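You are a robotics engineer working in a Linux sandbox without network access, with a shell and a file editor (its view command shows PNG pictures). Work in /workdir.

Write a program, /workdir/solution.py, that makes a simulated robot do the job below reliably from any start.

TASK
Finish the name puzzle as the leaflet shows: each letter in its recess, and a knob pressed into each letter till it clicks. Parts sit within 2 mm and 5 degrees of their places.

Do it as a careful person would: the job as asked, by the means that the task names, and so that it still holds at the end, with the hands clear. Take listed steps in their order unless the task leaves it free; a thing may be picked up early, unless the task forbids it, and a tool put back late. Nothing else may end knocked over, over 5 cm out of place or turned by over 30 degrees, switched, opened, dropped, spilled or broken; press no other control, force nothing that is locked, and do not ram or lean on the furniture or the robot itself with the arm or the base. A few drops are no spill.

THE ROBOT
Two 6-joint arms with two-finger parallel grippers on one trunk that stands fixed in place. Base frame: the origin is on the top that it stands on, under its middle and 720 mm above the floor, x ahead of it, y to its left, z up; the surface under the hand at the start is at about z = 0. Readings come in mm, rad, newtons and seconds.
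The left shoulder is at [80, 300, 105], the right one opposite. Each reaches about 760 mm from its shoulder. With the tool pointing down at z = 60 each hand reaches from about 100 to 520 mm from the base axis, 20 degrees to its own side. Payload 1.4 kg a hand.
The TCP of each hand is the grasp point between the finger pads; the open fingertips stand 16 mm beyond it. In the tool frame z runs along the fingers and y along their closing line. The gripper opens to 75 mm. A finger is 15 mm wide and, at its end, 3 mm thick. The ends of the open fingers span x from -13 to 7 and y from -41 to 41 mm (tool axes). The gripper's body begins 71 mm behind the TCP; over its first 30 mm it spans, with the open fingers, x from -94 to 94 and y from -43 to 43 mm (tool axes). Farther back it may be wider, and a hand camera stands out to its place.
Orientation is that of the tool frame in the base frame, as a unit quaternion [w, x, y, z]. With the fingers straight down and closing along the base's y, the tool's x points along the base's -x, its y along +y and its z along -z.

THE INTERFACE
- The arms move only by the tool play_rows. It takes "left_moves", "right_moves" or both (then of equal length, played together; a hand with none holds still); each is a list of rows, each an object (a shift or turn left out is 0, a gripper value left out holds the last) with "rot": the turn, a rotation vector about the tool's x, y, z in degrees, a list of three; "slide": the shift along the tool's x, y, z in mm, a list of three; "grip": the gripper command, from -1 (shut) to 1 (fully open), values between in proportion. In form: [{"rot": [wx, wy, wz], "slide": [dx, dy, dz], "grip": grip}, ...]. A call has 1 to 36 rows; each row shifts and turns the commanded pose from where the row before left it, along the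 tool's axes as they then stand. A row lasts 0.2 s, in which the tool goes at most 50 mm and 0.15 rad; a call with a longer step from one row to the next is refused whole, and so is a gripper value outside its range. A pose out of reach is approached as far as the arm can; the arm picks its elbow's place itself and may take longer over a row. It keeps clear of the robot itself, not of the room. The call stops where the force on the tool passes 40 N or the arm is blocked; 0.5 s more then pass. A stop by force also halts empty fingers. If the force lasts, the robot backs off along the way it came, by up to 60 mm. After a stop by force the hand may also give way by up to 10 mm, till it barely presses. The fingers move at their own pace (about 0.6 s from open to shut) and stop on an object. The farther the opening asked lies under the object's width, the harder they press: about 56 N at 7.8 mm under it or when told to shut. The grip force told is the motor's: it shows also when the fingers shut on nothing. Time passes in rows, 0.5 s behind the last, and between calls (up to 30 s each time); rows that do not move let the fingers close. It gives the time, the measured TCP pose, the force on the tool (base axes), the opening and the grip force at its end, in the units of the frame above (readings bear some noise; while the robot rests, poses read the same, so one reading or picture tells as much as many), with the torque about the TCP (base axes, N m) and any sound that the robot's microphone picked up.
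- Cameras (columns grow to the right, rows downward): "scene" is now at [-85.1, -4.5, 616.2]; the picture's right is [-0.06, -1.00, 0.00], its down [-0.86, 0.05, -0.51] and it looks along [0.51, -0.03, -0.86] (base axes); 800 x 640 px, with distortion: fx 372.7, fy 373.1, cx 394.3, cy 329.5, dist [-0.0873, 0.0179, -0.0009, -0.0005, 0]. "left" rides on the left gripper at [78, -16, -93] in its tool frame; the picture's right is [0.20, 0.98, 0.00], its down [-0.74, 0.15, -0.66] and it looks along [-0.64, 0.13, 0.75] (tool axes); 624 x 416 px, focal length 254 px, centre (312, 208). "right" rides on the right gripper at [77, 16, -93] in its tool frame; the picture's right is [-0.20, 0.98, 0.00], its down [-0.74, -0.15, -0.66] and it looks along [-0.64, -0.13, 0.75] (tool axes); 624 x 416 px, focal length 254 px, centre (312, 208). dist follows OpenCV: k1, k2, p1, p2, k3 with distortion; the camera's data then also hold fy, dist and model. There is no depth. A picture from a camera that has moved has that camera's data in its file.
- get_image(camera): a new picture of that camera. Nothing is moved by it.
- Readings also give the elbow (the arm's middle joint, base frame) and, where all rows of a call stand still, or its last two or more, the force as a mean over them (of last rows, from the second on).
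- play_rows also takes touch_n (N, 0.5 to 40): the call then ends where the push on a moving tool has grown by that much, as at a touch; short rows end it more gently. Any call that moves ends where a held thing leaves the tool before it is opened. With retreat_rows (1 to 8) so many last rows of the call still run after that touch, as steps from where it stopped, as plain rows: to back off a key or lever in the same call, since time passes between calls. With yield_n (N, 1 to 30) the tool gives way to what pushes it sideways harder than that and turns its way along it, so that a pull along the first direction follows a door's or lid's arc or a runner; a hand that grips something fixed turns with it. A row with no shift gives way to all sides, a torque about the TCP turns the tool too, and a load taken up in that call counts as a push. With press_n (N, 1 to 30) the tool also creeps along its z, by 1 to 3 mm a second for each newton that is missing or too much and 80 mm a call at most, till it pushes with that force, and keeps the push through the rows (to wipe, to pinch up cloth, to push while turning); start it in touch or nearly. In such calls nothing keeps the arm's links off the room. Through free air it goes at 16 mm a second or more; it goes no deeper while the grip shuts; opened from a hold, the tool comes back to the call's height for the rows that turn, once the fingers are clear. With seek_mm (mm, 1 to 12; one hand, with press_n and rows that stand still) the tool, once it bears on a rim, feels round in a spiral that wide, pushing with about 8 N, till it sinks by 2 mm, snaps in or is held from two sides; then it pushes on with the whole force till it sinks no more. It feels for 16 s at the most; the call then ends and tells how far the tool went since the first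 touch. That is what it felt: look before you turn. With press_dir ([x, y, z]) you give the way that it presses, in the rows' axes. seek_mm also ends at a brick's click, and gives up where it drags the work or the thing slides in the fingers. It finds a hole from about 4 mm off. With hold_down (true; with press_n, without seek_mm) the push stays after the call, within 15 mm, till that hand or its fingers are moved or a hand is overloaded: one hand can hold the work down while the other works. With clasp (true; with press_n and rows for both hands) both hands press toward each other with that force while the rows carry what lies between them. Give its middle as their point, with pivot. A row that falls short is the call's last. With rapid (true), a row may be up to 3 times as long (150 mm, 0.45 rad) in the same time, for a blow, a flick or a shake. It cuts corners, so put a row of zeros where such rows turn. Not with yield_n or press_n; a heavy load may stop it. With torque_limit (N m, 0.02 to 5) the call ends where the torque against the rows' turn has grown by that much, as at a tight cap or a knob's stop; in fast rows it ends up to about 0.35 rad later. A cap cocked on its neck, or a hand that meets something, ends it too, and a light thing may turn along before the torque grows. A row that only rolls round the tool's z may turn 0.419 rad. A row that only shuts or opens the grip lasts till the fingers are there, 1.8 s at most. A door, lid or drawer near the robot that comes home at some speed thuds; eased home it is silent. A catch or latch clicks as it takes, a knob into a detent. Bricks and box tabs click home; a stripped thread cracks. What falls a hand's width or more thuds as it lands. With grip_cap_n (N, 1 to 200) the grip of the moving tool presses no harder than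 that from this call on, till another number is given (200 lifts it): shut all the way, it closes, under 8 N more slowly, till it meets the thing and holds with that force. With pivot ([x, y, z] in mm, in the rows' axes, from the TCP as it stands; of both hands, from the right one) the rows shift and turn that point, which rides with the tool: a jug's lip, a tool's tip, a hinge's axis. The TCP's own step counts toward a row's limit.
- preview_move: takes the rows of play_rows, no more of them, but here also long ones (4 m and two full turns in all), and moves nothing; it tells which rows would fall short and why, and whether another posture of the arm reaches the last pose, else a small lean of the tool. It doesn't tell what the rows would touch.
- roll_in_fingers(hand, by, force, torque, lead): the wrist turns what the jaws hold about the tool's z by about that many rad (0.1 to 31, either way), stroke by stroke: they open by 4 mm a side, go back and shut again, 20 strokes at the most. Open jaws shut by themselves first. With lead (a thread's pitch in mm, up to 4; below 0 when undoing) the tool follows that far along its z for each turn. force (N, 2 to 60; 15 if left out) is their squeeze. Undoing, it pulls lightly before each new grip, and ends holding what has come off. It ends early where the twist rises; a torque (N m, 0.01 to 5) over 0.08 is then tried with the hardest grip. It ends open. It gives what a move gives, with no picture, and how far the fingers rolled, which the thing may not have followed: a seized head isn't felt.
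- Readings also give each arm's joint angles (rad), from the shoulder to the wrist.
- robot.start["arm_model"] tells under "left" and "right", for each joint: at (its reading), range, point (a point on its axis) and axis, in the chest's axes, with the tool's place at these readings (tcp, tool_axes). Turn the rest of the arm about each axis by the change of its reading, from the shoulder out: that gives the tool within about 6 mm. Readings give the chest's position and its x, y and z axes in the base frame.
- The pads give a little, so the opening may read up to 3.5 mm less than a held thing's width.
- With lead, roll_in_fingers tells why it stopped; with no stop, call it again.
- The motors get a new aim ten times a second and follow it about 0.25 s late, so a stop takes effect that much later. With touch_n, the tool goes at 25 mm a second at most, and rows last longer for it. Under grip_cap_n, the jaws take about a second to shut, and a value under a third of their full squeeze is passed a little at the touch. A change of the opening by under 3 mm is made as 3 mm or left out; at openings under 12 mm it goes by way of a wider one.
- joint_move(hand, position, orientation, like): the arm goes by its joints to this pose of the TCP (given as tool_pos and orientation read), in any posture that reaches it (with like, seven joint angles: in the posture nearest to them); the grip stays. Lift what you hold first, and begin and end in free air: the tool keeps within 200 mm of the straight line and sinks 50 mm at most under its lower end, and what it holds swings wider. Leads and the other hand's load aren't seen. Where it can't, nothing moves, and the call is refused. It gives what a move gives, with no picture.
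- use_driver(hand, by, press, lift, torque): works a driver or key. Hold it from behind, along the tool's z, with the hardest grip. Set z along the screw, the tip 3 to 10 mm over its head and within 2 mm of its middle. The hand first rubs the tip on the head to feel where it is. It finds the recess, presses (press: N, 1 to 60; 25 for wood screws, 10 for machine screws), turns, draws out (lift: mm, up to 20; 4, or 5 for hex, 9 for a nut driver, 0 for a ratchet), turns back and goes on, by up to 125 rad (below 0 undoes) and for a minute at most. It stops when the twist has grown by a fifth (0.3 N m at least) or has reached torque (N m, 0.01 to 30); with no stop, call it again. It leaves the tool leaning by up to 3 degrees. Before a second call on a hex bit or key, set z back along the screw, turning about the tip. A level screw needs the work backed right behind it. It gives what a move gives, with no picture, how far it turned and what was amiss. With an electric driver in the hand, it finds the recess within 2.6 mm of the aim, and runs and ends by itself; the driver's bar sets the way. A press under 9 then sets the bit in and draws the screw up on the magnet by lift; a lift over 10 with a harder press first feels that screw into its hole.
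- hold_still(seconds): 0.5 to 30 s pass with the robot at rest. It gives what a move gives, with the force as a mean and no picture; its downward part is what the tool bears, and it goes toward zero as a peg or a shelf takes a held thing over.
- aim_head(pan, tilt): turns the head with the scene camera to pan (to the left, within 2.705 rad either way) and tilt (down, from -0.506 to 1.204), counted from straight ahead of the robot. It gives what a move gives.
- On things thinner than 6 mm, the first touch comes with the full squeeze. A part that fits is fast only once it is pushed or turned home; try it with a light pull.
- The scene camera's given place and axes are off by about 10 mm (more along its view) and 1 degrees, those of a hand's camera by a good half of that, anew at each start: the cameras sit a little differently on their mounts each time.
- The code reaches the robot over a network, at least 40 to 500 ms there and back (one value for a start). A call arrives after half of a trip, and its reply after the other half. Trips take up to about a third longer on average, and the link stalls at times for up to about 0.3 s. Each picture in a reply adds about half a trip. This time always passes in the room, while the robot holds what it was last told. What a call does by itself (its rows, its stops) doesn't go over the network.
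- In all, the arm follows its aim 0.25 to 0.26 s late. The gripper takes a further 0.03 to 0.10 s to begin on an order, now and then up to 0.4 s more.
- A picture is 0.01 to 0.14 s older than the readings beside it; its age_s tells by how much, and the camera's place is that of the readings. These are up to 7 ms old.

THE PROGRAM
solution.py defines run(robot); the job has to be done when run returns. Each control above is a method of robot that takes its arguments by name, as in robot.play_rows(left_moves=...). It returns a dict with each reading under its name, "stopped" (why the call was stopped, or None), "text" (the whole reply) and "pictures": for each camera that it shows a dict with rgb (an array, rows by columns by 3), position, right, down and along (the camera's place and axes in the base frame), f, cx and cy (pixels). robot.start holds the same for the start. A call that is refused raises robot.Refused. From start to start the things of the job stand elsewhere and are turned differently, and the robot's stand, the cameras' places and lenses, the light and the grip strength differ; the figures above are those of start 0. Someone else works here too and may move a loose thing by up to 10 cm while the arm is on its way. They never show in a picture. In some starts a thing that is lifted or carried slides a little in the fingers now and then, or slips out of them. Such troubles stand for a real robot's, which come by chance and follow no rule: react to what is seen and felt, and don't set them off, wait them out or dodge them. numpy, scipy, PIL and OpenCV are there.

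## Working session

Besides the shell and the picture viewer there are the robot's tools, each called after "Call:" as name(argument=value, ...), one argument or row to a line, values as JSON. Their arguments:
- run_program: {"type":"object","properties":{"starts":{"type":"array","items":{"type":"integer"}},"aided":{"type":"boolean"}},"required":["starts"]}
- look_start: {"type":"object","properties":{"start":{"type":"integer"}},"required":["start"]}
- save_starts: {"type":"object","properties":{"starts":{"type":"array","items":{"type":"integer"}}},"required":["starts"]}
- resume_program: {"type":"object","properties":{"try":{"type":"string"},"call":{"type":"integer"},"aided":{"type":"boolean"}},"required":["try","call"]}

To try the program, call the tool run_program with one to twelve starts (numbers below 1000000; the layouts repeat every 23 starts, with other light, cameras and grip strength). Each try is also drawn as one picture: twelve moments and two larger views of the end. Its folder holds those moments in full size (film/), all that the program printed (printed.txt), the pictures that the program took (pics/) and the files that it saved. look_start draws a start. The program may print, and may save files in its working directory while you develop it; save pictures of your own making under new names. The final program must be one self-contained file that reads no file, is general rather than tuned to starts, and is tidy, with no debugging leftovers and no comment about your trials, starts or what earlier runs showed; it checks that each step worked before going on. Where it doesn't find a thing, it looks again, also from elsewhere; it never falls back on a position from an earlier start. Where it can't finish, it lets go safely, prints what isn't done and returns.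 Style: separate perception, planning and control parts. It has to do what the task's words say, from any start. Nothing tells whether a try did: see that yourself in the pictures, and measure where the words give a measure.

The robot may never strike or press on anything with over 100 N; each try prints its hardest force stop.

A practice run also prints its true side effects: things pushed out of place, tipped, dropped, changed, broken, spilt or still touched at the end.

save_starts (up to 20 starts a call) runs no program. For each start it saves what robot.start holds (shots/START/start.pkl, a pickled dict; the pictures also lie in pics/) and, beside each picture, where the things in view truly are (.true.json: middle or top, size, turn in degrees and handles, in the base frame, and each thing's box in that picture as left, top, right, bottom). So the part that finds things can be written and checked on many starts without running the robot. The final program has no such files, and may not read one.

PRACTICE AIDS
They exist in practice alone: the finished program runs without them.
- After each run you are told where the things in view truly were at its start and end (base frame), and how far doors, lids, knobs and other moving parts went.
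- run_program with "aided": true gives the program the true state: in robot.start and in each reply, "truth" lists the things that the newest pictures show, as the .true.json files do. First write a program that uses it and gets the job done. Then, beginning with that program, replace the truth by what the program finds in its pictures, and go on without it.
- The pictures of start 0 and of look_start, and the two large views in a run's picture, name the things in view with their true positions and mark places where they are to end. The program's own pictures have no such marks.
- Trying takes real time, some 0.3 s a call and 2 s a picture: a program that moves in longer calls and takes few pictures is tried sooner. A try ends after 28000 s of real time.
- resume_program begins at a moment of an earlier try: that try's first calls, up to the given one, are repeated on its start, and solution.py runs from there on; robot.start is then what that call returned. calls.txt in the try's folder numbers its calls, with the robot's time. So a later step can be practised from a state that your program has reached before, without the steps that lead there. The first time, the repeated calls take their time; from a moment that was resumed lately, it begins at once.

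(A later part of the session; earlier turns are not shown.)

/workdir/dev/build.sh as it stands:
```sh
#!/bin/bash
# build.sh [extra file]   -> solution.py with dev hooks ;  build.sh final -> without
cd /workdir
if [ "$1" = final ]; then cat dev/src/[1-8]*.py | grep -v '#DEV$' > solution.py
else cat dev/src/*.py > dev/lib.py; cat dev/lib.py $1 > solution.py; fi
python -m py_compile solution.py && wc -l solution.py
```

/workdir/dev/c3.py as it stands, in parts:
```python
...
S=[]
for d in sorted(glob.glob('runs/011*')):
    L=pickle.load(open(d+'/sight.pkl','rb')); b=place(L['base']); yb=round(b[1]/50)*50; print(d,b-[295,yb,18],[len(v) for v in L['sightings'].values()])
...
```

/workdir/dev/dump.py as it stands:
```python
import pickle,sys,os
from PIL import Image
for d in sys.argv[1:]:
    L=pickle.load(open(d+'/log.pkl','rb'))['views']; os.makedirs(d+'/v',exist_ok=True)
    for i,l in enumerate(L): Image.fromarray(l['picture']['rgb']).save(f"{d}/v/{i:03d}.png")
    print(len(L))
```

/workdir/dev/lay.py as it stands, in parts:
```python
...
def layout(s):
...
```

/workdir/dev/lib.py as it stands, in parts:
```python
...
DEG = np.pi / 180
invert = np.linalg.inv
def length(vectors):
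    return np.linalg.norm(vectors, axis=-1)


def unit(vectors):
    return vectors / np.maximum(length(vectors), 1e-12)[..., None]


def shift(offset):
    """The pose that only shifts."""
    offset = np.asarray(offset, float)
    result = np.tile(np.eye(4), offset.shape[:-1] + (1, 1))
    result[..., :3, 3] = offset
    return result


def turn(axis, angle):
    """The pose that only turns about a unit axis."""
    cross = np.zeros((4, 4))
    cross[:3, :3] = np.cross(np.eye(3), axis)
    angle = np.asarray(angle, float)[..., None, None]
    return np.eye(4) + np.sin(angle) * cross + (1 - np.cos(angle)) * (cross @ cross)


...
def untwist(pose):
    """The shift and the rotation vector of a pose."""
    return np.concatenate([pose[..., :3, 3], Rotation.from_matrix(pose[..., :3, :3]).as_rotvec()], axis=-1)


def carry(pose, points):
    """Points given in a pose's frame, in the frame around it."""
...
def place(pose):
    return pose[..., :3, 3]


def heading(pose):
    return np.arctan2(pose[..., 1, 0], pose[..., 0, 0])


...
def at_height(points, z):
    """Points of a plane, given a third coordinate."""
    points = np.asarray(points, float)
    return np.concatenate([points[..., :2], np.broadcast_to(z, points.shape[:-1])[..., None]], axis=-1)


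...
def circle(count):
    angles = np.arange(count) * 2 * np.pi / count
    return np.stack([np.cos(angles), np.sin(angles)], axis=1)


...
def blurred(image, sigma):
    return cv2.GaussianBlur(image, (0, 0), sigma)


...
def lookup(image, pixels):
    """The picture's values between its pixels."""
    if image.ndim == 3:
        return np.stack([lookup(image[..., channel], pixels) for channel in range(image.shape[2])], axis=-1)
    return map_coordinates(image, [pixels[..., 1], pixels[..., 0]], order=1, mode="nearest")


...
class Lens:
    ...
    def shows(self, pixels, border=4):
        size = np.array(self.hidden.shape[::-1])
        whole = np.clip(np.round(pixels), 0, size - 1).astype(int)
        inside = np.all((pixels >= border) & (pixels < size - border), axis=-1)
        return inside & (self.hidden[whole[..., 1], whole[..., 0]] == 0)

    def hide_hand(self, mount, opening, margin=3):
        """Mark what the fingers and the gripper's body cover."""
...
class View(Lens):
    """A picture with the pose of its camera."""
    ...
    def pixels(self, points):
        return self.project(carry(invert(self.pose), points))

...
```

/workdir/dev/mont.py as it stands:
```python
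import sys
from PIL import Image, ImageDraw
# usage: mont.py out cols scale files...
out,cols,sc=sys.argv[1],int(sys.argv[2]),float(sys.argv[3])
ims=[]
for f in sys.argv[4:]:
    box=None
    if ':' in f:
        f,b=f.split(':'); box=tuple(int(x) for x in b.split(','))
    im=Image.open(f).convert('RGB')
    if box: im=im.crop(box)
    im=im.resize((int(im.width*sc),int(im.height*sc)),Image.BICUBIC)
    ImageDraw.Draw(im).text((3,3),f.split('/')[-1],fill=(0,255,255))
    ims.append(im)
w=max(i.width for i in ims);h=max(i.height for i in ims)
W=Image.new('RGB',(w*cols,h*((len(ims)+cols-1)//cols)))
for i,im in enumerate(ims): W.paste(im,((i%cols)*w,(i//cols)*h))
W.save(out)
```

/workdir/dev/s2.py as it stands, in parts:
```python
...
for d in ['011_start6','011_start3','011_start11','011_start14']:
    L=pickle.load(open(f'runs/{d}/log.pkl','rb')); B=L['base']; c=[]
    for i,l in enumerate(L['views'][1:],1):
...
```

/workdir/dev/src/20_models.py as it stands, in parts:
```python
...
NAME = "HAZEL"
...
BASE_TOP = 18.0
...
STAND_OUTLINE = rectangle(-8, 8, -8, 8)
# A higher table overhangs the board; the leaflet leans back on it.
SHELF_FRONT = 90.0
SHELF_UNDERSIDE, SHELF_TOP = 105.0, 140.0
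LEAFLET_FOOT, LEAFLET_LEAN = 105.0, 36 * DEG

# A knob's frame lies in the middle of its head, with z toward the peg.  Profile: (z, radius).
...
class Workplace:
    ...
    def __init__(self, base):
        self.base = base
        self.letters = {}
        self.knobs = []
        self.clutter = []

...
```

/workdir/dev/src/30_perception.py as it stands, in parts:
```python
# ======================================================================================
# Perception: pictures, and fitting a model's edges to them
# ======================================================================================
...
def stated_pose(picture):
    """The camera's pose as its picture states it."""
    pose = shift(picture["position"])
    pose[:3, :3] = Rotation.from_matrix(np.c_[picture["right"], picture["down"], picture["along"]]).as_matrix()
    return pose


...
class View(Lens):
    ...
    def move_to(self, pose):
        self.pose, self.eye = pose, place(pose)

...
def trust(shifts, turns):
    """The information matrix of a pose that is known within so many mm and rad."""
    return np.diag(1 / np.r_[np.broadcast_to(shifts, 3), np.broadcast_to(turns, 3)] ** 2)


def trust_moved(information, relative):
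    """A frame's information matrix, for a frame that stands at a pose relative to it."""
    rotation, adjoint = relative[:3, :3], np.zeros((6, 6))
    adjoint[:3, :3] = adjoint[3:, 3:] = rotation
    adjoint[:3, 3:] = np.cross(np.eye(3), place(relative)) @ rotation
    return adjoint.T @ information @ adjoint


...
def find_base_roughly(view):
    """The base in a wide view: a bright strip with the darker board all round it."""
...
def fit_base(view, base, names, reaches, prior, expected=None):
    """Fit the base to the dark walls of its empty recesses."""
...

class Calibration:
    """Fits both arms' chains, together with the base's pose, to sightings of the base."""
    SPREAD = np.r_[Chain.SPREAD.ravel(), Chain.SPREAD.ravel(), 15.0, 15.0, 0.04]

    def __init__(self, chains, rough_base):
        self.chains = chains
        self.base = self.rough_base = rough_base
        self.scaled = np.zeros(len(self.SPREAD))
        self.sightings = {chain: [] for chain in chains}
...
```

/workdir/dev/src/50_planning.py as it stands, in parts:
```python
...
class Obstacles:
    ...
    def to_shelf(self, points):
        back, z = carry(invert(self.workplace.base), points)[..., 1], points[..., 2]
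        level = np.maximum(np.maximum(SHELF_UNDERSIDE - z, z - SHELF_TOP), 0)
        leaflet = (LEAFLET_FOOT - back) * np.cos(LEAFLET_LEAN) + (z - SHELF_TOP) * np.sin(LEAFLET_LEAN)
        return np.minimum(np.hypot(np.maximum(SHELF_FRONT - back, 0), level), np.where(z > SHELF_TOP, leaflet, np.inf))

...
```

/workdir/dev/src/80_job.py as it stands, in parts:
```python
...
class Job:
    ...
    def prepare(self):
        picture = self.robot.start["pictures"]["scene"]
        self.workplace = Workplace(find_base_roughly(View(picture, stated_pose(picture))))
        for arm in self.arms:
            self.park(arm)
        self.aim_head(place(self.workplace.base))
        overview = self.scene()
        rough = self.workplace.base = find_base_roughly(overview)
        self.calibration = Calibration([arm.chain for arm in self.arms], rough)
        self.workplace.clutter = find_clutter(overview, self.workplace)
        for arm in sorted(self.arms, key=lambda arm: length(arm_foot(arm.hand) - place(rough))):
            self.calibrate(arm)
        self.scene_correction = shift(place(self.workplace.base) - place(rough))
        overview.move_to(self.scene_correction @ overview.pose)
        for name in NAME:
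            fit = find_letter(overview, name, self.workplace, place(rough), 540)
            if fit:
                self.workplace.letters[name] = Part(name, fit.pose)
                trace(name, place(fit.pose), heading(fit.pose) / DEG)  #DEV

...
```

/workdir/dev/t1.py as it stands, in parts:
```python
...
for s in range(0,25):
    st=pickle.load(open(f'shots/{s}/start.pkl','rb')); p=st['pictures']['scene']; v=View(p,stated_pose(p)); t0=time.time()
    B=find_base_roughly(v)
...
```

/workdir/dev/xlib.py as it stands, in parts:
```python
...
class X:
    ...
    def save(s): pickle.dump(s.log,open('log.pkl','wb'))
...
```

View /workdir/dev/m1.png

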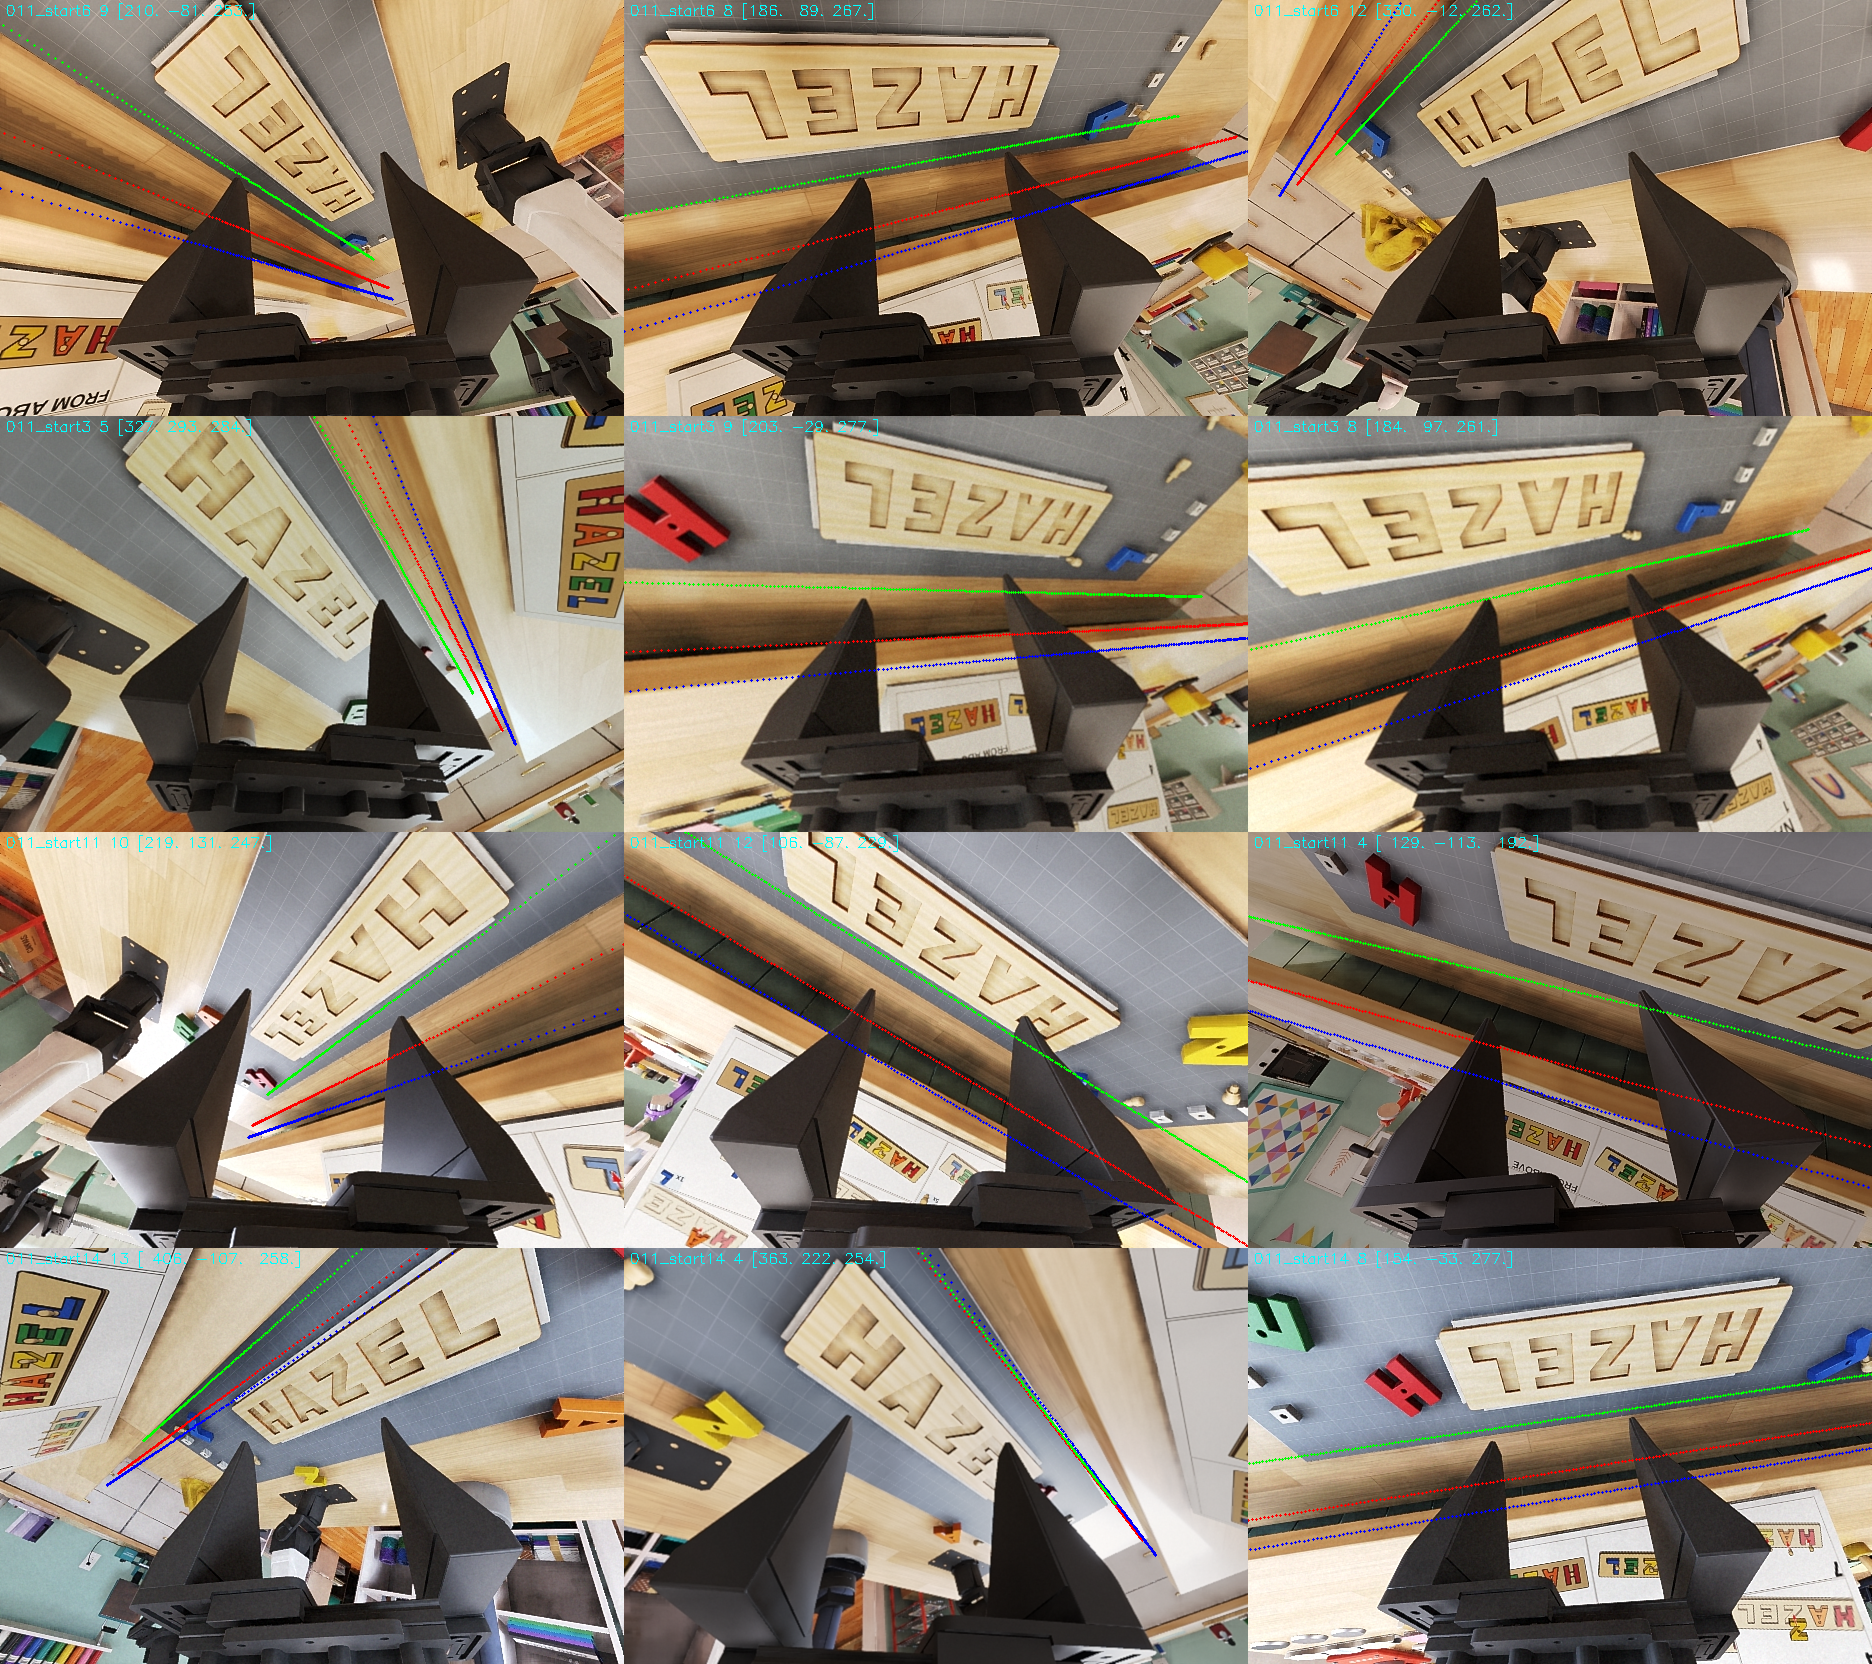

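```bash
cd /workdir; cat > dev/s3.py <<'EOF'
import sys; sys.path.insert(0,'/workdir/dev')
from lib import *
from PIL import Image
import glob
out=[]
vs=np.arange(70,170,1.);zs=np.arange(60,180,1.)
for d in sorted(glob.glob('runs/011*')):
    L=pickle.load(open(f'{d}/log.pkl','rb')); B=L['base']; S=np.zeros((len(zs),len(vs)));N=S*0+1
    us=np.arange(-400,400,20.)
    P=np.stack(np.broadcast_arrays(us[None,None,:],vs[None,:,None],zs[:,None,None]-18),-1); P=carry(B,P)
    for i,l in enumerate(L['views'][1:],1):
        v=View(l['picture'],l['pose']); v.hide_hand(l['mount'],l['opening'])
        px=v.pixels(P); loc=carry(invert(v.pose),P); ok=v.shows(px)&(loc[...,2]>10)&(length(loc)<420)
        n=unit(v.pixels(P+B[:3,0])-px)[...,::-1]*[1,-1]
        g=np.log(v.smooth[...,2]+20); g=np.dstack(np.gradient(blurred(g,.7))[::-1]); r=np.clip((lookup(g,px)*n).sum(-1),-.04,.04)*ok
        w=np.minimum(ok.sum(-1),8)/8; S+=np.abs(r.sum(-1))/np.maximum(ok.sum(-1),1)*w; N+=w
    S=S/N; im=cv2.resize((np.clip(S/0.035,0,1)*255).astype(np.uint8)[::-1],None,fx=4,fy=4); im=cv2.applyColorMap(im,cv2.COLORMAP_JET)[...,::-1].copy(); cv2.putText(im,d[9:],(5,15),0,.5,(255,255,255)); out.append(im)
    T=S.copy(); o=''
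    for k in range(3):
        j,i=np.unravel_index(T.argmax(),T.shape); o+=f' v={vs[i]} z={zs[j]} {T.max():.3f};'; cv2.circle(T,(int(i),int(j)),12,0,-1)
    print(d,o)
Image.fromarray(np.vstack([np.hstack(out[k:k+4]) for k in range(0,8,4)])).save('dev/m1.png')
EOF
python dev/s3.py; python - <<'EOF'
import json
for s in range(25):
    T=json.load(open(f'/workdir/shots/{s}/pics/000_scene.true.json'))['things']
    print(s,[(t['centre'],t['size']) for t in T if 'leaflet' in t['name']], min([t['foot_top_z'][0] for t in T if t['centre'][0]>420 and 'foot_top_z' in t]+[999]))
EOF
```

```text
runs/011_start11  v=133.0 z=96.0 0.019; v=133.0 z=130.0 0.018; v=109.0 z=139.0 0.017;
runs/011_start14  v=155.0 z=143.0 0.019; v=114.0 z=140.0 0.018; v=114.0 z=99.0 0.018;
runs/011_start15  v=111.0 z=142.0 0.024; v=95.0 z=149.0 0.023; v=120.0 z=134.0 0.023;
runs/011_start19  v=109.0 z=143.0 0.023; v=138.0 z=78.0 0.022; v=126.0 z=101.0 0.021;
runs/011_start21  v=161.0 z=100.0 0.018; v=139.0 z=60.0 0.016; v=90.0 z=152.0 0.016;
runs/011_start3  v=101.0 z=141.0 0.020; v=163.0 z=120.0 0.019; v=169.0 z=63.0 0.019;
runs/011_start6  v=148.0 z=154.0 0.022; v=136.0 z=157.0 0.021; v=124.0 z=161.0 0.020;
runs/011_start9  v=151.0 z=112.0 0.021; v=139.0 z=117.0 0.019; v=100.0 z=140.0 0.019;
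0 [([502.0, 41.0, 273.0], [420.0, 193.0, 265.0])] 140.0
1 [([528.0, -99.0, 273.0], [420.0, 193.0, 265.0])] 140.0
2 [] 140.0
3 [([539.0, 237.0, 273.0], [420.0, 193.0, 265.0])] 140.0
4 [([530.0, -26.0, 273.0], [420.0, 193.0, 265.0])] 140.0
5 [([518.0, -33.0, 273.0], [420.0, 193.0, 265.0])] 140.0
6 [] 140.0
7 [([515.0, 9.0, 273.0], [420.0, 193.0, 265.0])] 140.0
8 [([541.0, 140.0, 273.0], [420.0, 193.0, 265.0])] 140.0
9 [] 140.0
10 [([516.0, -1.0, 273.0], [420.0, 193.0, 265.0])] 140.0
11 [([523.0, 1.0, 273.0], [420.0, 193.0, 265.0])] 140.0
12 [] 140.0
13 [([514.0, -24.0, 273.0], [420.0, 193.0, 265.0])] 140.0
14 [([531.0, 60.0, 273.0], [420.0, 193.0, 265.0])] 140.0
15 [([512.0, -105.0, 273.0], [420.0, 193.0, 265.0])] 140.0
16 [([528.0, 59.0, 273.0], [420.0, 193.0, 265.0])] 140.0
17 [([523.0, -100.0, 273.0], [420.0, 193.0, 265.0])] 140.0
18 [([522.0, 136.0, 273.0], [420.0, 193.0, 265.0])] 140.0
19 [([539.0, -104.0, 273.0], [420.0, 193.0, 265.0])] 140.0
20 [] 140.0
21 [] 140.0
22 [([541.0, 33.0, 273.0], [420.0, 193.0, 265.0])] 140.0
23 [([502.0, 41.0, 273.0], [420.0, 193.0, 265.0])] 140.0
24 [([528.0, -99.0, 273.0], [420.0, 193.0, 265.0])] 140.0
```

View /workdir/dev/m1.png

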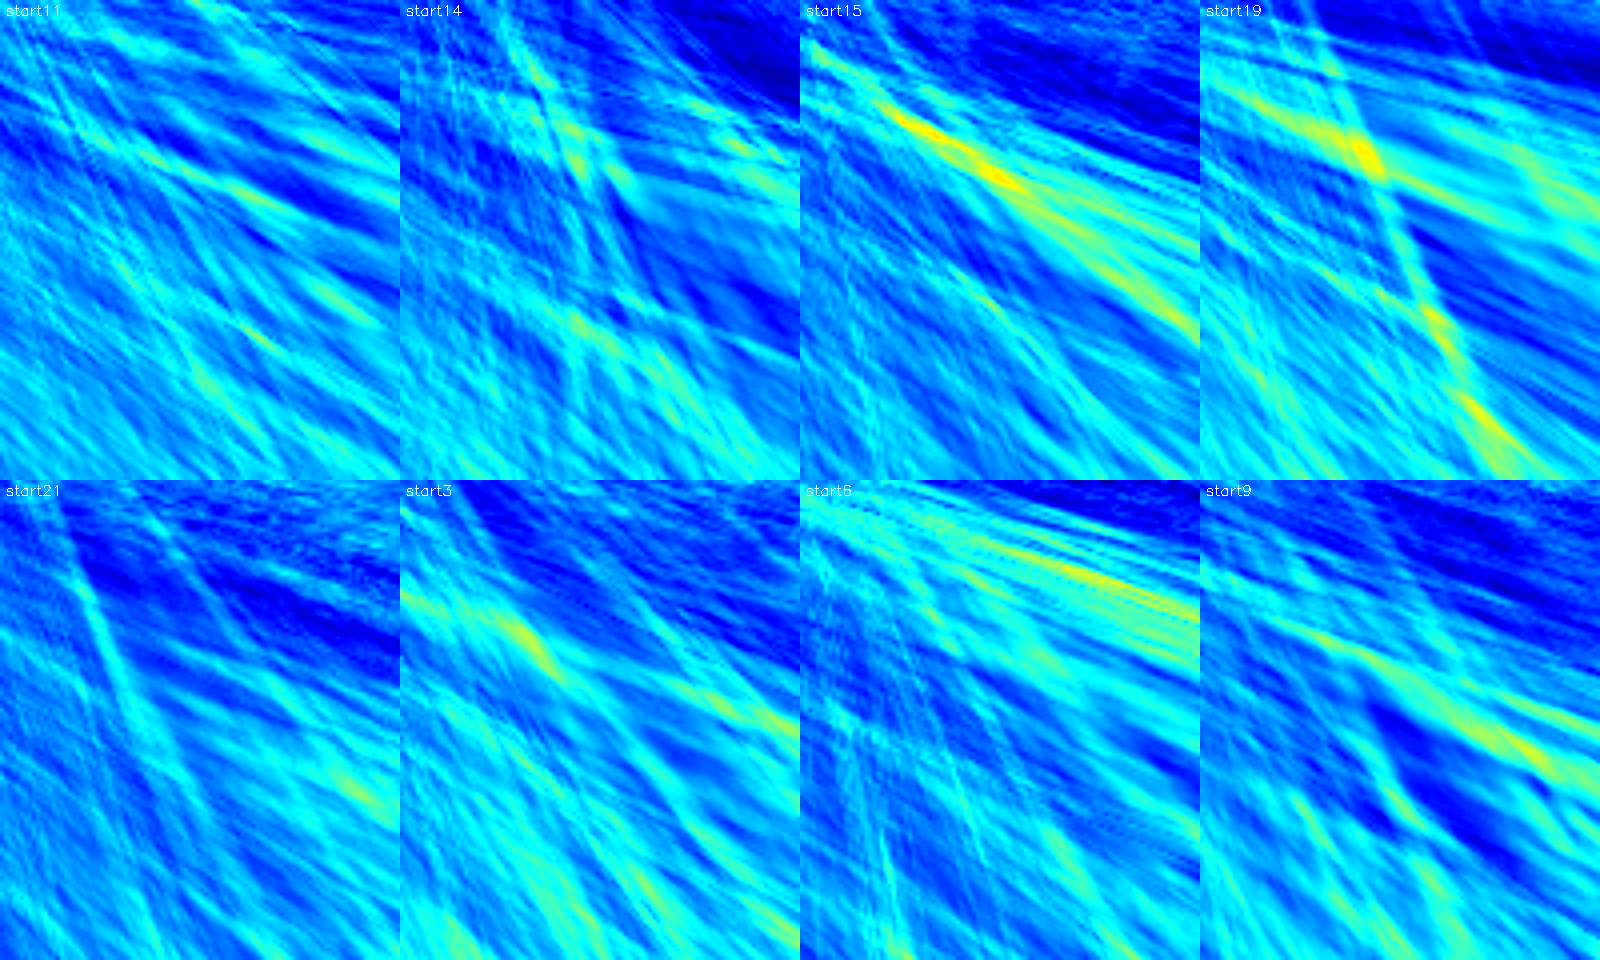

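```bash
cd /workdir; cat > dev/s3.py <<'EOF'
import sys; sys.path.insert(0,'/workdir/dev')
from lib import *
from PIL import Image
import glob
out=[]
vs=np.arange(70,170,1.);an=np.arange(-6,6.01,.15)*DEG
for d in sorted(glob.glob('runs/011*')):
    L=pickle.load(open(f'{d}/log.pkl','rb')); B=L['base']; us=np.arange(-500,500,20.); V=[]
    for l in L['views'][1:]:
        v=View(l['picture'],l['pose']); v.hide_hand(l['mount'],l['opening']); g=np.log(v.smooth[...,2]+20); V.append((v,np.dstack(np.gradient(blurred(g,.7))[::-1])))
    def vote(P):
        P=carry(B,P); S=0;N=1
        for v,g in V:
            px=v.pixels(P); loc=carry(invert(v.pose),P); ok=v.shows(px)&(loc[...,2]>10)&(length(loc)<420)
            n=unit(v.pixels(P+B[:3,0])-px)[...,::-1]*[1,-1]
            r=np.clip((lookup(g,px)*n).sum(-1),-.04,.04)*ok
            w=np.minimum(ok.sum(-1),8)/8; S=S+np.abs(r.sum(-1))/np.maximum(ok.sum(-1),1)*w; N=N+w
        return S/N
    S=vote(np.stack(np.broadcast_arrays(us[None,None,:],vs[None,:,None]+an[:,None,None]*us,122.),-1))
    j,i=np.unravel_index(S[:,:60].argmax(),S[:,:60].shape); a=an[j]; o=f'{d} v={vs[i]} a={a/DEG:.1f} {S.max():.3f}'
    zs=np.arange(80,160,1.)
    S2=vote(np.stack(np.broadcast_arrays(us[None,None,:],vs[None,:,None]+a*us,zs[:,None,None]-18),-1)); T=S2.copy()
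    for k in range(3):
        j,i=np.unravel_index(T.argmax(),T.shape); o+=f' | v={vs[i]} z={zs[j]} {T.max():.3f};'; cv2.circle(T,(int(i),int(j)),12,0,-1)
    print(o)
    im=cv2.resize((np.clip(np.vstack([S2,S])/0.035,0,1)*255).astype(np.uint8)[::-1],None,fx=3,fy=3); im=cv2.applyColorMap(im,cv2.COLORMAP_JET)[...,::-1].copy(); cv2.putText(im,d[9:],(5,15),0,.5,(255,255,255)); out.append(im)
Image.fromarray(np.vstack([np.hstack(out[k:k+4]) for k in range(0,8,4)])).save('dev/m1.png')
EOF
python dev/s3.py; python dev/dump.py runs/011_start{9,11,14,15,19,21} >/dev/null; python dev/mont.py dev/m2.png 2 1 runs/011_start{3,6,9,11,14,15,19,21}/v/000.png:0,150,800,400
```

```text
runs/011_start11 v=107.0 a=0.3 0.018 | v=108.0 z=139.0 0.019; | v=132.0 z=130.0 0.019; | v=134.0 z=95.0 0.018;
runs/011_start14 v=114.0 a=0.2 0.019 | v=115.0 z=97.0 0.020; | v=153.0 z=144.0 0.019; | v=136.0 z=89.0 0.018;
runs/011_start15 v=112.0 a=-0.4 0.021 | v=111.0 z=142.0 0.023; | v=122.0 z=134.0 0.021; | v=99.0 z=148.0 0.021;
runs/011_start19 v=111.0 a=1.2 0.028 | v=111.0 z=140.0 0.028; | v=152.0 z=140.0 0.022; | v=98.0 z=148.0 0.022;
runs/011_start21 v=97.0 a=0.9 0.015 | v=164.0 z=110.0 0.017; | v=148.0 z=97.0 0.016; | v=100.0 z=135.0 0.015;
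runs/011_start3 v=103.0 a=-1.2 0.022 | v=102.0 z=141.0 0.022; | v=89.0 z=145.0 0.018; | v=82.0 z=122.0 0.017;
runs/011_start6 v=118.0 a=-3.3 0.019 | v=137.0 z=157.0 0.022; | v=166.0 z=148.0 0.020; | v=168.0 z=120.0 0.020;
runs/011_start9 v=104.0 a=3.5 0.022 | v=160.0 z=108.0 0.024; | v=147.0 z=115.0 0.024; | v=142.0 z=134.0 0.023;
```

View /workdir/dev/m2.png

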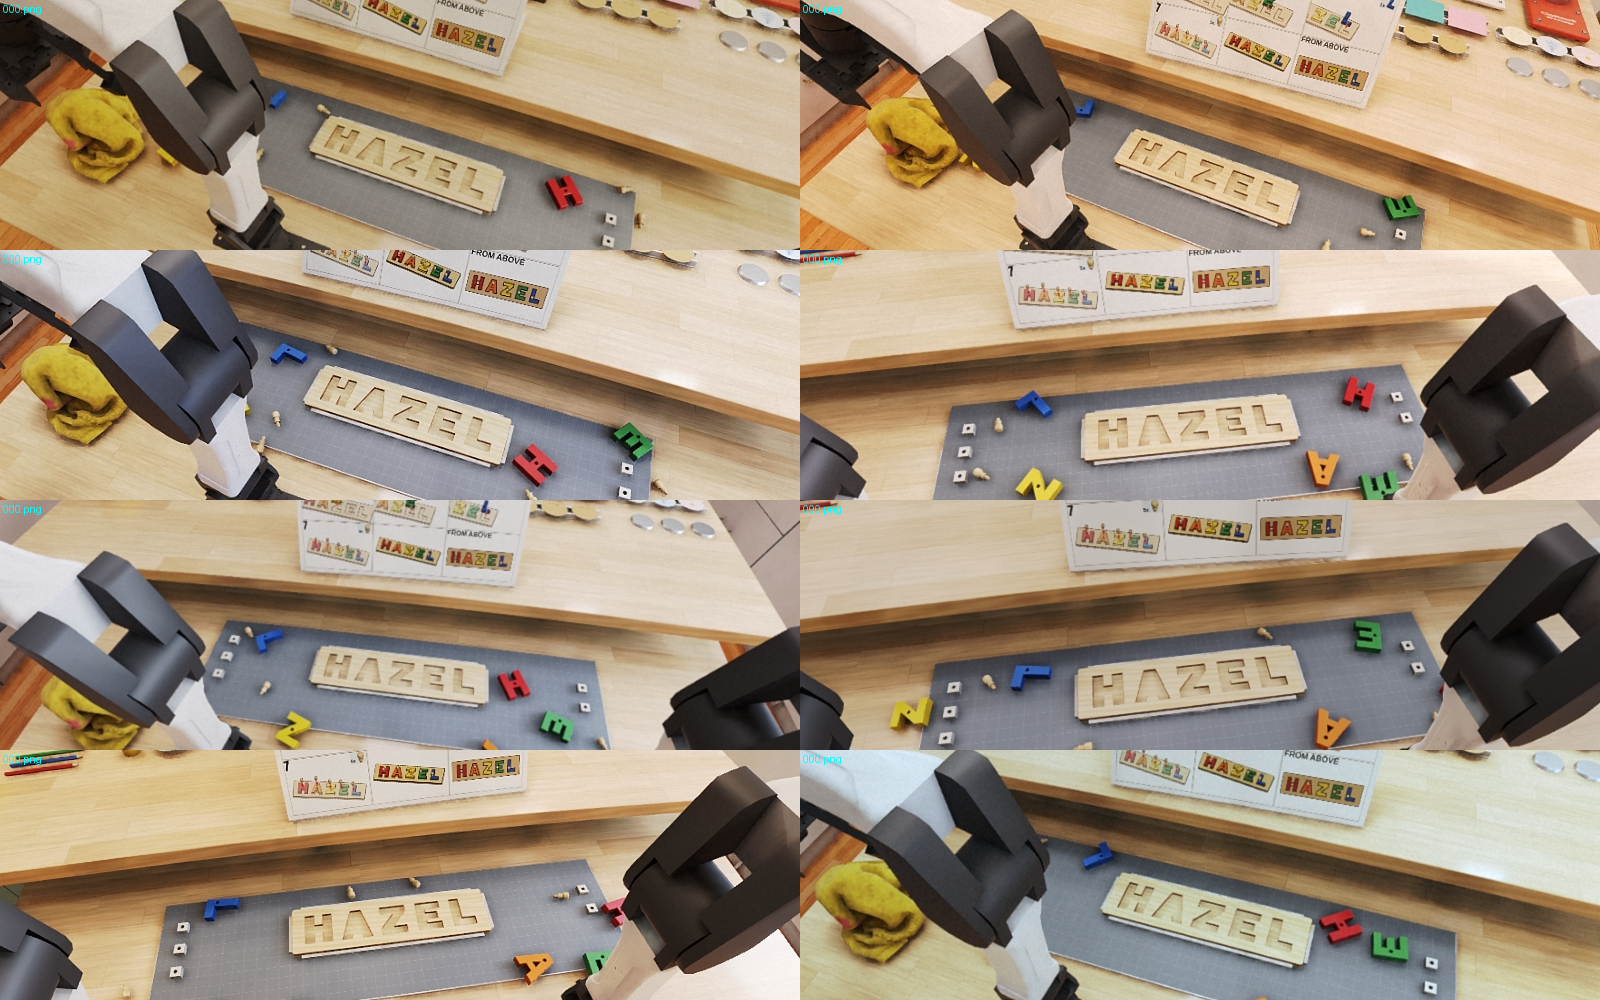

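```bash
cd /workdir/dev/src; python - <<'EOF'
def sub(f,a,b,n=1):
    s=open(f).read(); assert a in s,(f,a); open(f,'w').write(s.replace(a,b) if n==0 else s.replace(a,b,n))
sub('20_models.py','''# A higher table overhangs the board; the leaflet leans back on it.
SHELF_FRONT = 90.0
SHELF_UNDERSIDE, SHELF_TOP = 105.0, 140.0
LEAFLET_FOOT, LEAFLET_LEAN = 105.0, 36 * DEG
''','''# A higher table, the shelf, overhangs the board; the leaflet leans back on it.
SHELF_UNDERSIDE, SHELF_TOP = 100.0, 140.0
LEAFLET_LEAN = 36 * DEG
''')
sub('20_models.py','''        self.letters = {}
''','''        self.shelf = shift([0, 85, 0])  # its front edge's x axis, in the base's frame
        self.letters = {}
''')
sub('50_planning.py','''carry(invert(self.workplace.base), points)[..., 1], points[..., 2]''','''carry(invert(self.workplace.base @ self.workplace.shelf), points)[..., 1], points[..., 2]''')
sub('50_planning.py','''(LEAFLET_FOOT - back) * np.cos(LEAFLET_LEAN) + (z - SHELF_TOP) * np.sin(LEAFLET_LEAN)''','''(z - SHELF_TOP) * np.sin(LEAFLET_LEAN) - back * np.cos(LEAFLET_LEAN)''')
sub('50_planning.py','np.maximum(SHELF_FRONT - back, 0)','np.maximum(-back, 0)')
sub('30_perception.py','''class Calibration:''','''def scene_correction(view, base, rough_base):
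    """What to apply to the scene camera's stated pose, so that it sees the base where it is."""
    prior = trust_moved(trust(10, 0.02), invert(view.pose) @ base)
    fit = fit_base(view, rough_base, NAME, (4, 3, 2, 2), prior, base)
    return base @ invert(fit.pose if fit.support > 0.6 else rough_base)


def find_shelf(view, base):
    """The shelf's front edge in the base's frame: a long, dark strip under a bright top."""
    brightness = np.log(view.smooth[..., 2] + 20)
    backs, angles = np.meshgrid(np.arange(75, 145, 1.0), np.arange(-7, 7.1, 0.2) * DEG)
    trials = shift(np.multiply.outer(backs.ravel(), Y)) @ turn(Z, angles.ravel())
    line = np.outer(np.arange(-600, 601, 12), X)

    def step_up(z):
        pixels = view.pixels(carry(base @ trials, at_height(line, z - BASE_TOP)))
        steps = lookup(brightness, pixels - [0, 1.2]) - lookup(brightness, pixels + [0, 1.2])
        return (np.tanh(steps / 0.25) * view.shows(pixels)).mean(1)
    return trials[(step_up(SHELF_TOP) + 0.5 * np.abs(step_up(SHELF_UNDERSIDE))).argmax()]


class Calibration:''')
EOF
cd /workdir; dev/build.sh; cat > dev/s4.py <<'EOF'
import sys; sys.path.insert(0,'/workdir/dev')
from lay import *
from PIL import Image
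import glob
out=[];SH={}
def draw(v,B,S,name):
    im=v.rgb.astype(np.uint8).copy()
    for z in (140,100):
        for p in v.pixels(carry(B@S,[(u,0,z-18) for u in range(-600,600,25)])): cv2.circle(im,tuple(p.round().astype(int).tolist()),1,(255,0,0),-1)
    im=im[150:350].copy(); cv2.putText(im,name,(5,15),0,.5,(0,255,255)); out.append(im)
for d in sorted(glob.glob('runs/011*')):
    L=pickle.load(open(f'{d}/log.pkl','rb')); p=L['views'][0]['picture']; v=View(p,stated_pose(p)); B=L['base']; R=find_base_roughly(v)
    f=fit_base(v,R,NAME,(4,3,2,2),trust_moved(trust(10,.02),invert(v.pose)@B),B)
    C=scene_correction(v,B,R); v.move_to(C@v.pose); S=find_shelf(v,B); print(d,S[1,3],round(heading(S)/DEG,1),f.support,untwist(invert(stated_pose(p))@v.pose)*[1,1,1,57,57,57]); draw(v,B,S,d)
for s in range(23):
    p=pickle.load(open(f'shots/{s}/start.pkl','rb'))['pictures']['scene']; v=View(p,stated_pose(p)); B=layout(s).base; R=find_base_roughly(v)
    v.move_to(scene_correction(v,B,R)@v.pose); S=SH[s]=find_shelf(v,B); print(s,S[1,3],round(heading(S)/DEG,1),end=' | ')
    if s<6: draw(v,B,S,str(s))
pickle.dump(SH,open('dev/shelves.pkl','wb'))
Image.fromarray(np.vstack([np.hstack(out[k:k+2]) for k in range(0,14,2)])).save('dev/m1.png')
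EOF
python dev/s4.py
```

```text
1344 solution.py
runs/011_start11 107.0 0.0 1.0 [  7.64   0.4  -20.    -0.55  -0.37  -1.46]
runs/011_start14 108.0 0.0 0.9956709956709957 [ 0.08  0.7  -5.92 -0.66  0.65  0.42]
runs/011_start15 104.0 0.0 1.0 [-4.3  -7.23 -7.48  0.42  0.68  1.45]
runs/011_start19 107.0 -0.2 0.9962406015037594 [-1.68 -2.59 11.01 -0.9  -0.76 -0.32]
runs/011_start21 102.0 0.2 1.0 [ 1.88 -5.25 -2.17  0.39 -1.2   0.39]
runs/011_start3 101.0 0.2 1.0 [  9.99   3.12 -18.58   0.1   -0.06  -1.06]
runs/011_start6 102.0 0.2 1.0 [  5.65   2.07 -14.45   1.13   0.49  -1.14]
runs/011_start9 103.0 0.0 1.0 [-1.44 -8.63  9.04 -0.52 -0.34 -0.31]
0 103.0 0.0 | 1 107.0 -0.2 | 2 102.0 0.2 | 3 105.0 0.0 | 4 107.0 -0.2 | 5 104.0 0.4 | 6 106.0 0.0 | 7 104.0 0.0 | 8 106.0 -0.4 | 9 104.0 0.2 | 10 105.0 0.0 | 11 104.0 0.0 | 12 106.0 -0.2 | 13 104.0 0.2 | 14 107.0 0.0 | 15 104.0 0.0 | 16 104.0 -0.2 | 17 105.0 -0.2 | 18 109.0 0.2 | 19 105.0 -0.2 | 20 106.0 0.0 | 21 106.0 0.0 | 22 107.0 -0.4 | 
```

View /workdir/dev/m1.png

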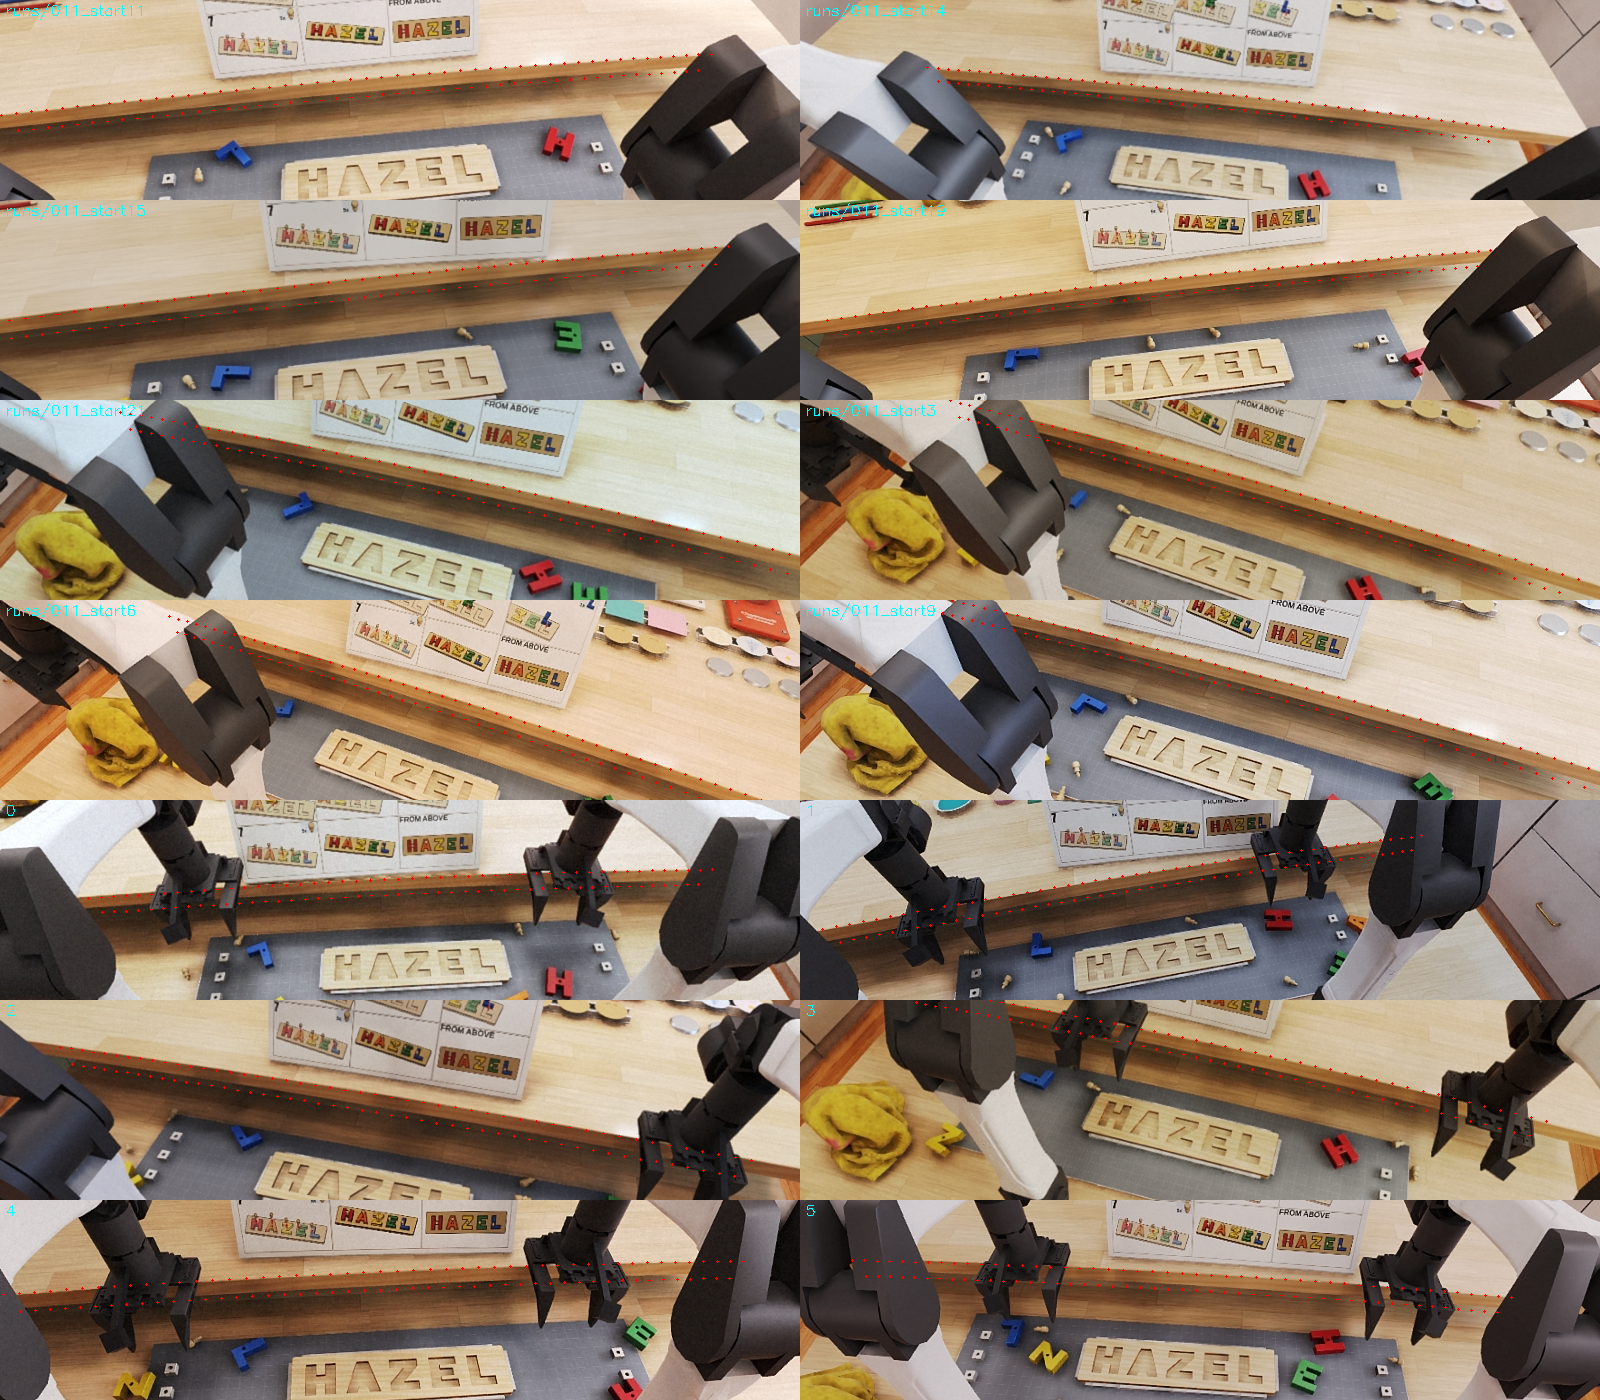

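```bash
cd /workdir/dev/src; python - <<'EOF'
def sub(f,a,b,n=1):
    s=open(f).read(); assert a in s,(f,a); open(f,'w').write(s.replace(a,b) if n==0 else s.replace(a,b,n))
sub('20_models.py','SHELF_UNDERSIDE, SHELF_TOP = 100.0, 140.0','SHELF_FRONT, SHELF_UNDERSIDE, SHELF_TOP = 105.0, 104.0, 140.0')
sub('20_models.py','''        self.shelf = shift([0, 85, 0])  # its front edge's x axis, in the base's frame
''','')
sub('50_planning.py','''carry(invert(self.workplace.base @ self.workplace.shelf), points)[..., 1], points[..., 2]''','''carry(invert(self.workplace.base), points)[..., 1] - SHELF_FRONT, points[..., 2]''')
s=open('30_perception.py').read(); i=s.index('def find_shelf'); j=s.index('class Calibration'); open('30_perception.py','w').write(s[:i]+s[j:])
sub('80_job.py','shift(place(self.workplace.base) - place(rough))','scene_correction(overview, self.workplace.base, rough)')
EOF
cd /workdir; dev/build.sh; python dev/lay.py
```

```text
1329 solution.py
0:  H:r1.8/8 A:r1.2/8 Z:l0.7/8 E:r0.6/0 L:l5.5/23> L:r1.1/8 1.4s
1:  H:r2.7/15 A:r1.4/8 Z:l2.4/0 E:r0.6/0 L:FAIL 1.0s
2:  H:l1.1/8 A:r4.4/8> A:l1.1/8 Z:l0.5/0 E:r6.8/30 L:l8.4/30> L:l1.0/0 2.2s
3:  H:r5.3/15> H:l1.0/8 A:r5.1/8> A:l1.1/8 Z:l2.3/15 E:r0.8/8 L:l4.2/23 1.5s
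4:  H:r1.1/8 A:r1.3/8 Z:l1.9/15 E:r5.5/30 L:l5.4/23 0.5s
5:  H:FAIL A:r1.7/15 Z:l1.9/15 E:r0.7/0 L:l6.8/23> L:r0.9/0 1.8s
6:  H:l1.1/8 A:r4.9/0> A:l1.1/8 Z:l2.8/8 E:r6.8/23> E:l0.5/0 L:l5.6/15> L:r1.1/0 2.2s
7:  H:FAIL Z:l3.0/8 E:r1.6/8 L:FAIL 1.5s
8:  H:r1.9/15 A:l1.1/8 Z:l0.8/0 E:r2.0/8 L:FAIL 1.0s
9:  H:l1.1/8 A:r4.1/0> A:l1.1/8 Z:l0.5/0 E:r6.6/30> E:l0.5/0 L:l3.8/0 1.7s
10:  H:r3.7/23 A:r1.9/8 Z:l0.8/0 E:r3.7/15 L:l2.8/8 0.6s
11:  H:r4.4/23 A:r2.0/0 Z:l1.1/0 E:r6.0/15> E:r0.5/0 L:l7.6/23> L:r1.1/8 1.9s
12:  H:l1.0/8 A:l2.2/8 Z:l0.5/0 E:l0.7/0 L:l7.2/30> L:l1.0/0 1.3s
13:  H:r4.4/15 A:r1.9/15 Z:l1.0/8 E:r0.8/0 L:l3.7/0 0.6s
14:  H:l3.7/23 A:l1.6/15 Z:l3.8/15 E:r0.6/0 L:l4.0/23 0.6s
15:  H:r1.2/8 A:r2.0/8 Z:l1.3/8 E:r3.0/15 L:l5.7/8> L:r0.9/0 1.5s
16:  H:r1.1/8 A:FAIL Z:l1.5/15 E:r0.5/0 L:FAIL 1.6s
17:  H:r7.9/38 A:r5.6/23> A:r1.1/8 Z:l0.7/8 E:r1.8/15 L:l10.3/30> L:r1.3/0 2.7s
18:  H:l1.2/8 A:r5.5/30 E:r3.8/8 L:l6.7/23> L:r0.9/0 1.3s
19:  H:r1.2/8 A:r3.8/15 Z:l0.9/8 L:FAIL 1.1s
20:  H:r7.0/23> H:l1.0/8 A:l1.2/8 Z:l0.7/0 E:r0.8/8 L:l3.8/0 1.1s
21:  H:l4.6/15 A:l1.3/8 Z:l0.5/0 E:r2.1/8 L:l8.1/30> L:l1.1/0 1.2s
22:  H:r1.8/8 A:r4.9/8> A:r1.1/8 Z:l0.7/8 E:r0.5/0 L:l6.1/15> L:r1.1/8 2.0s
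```

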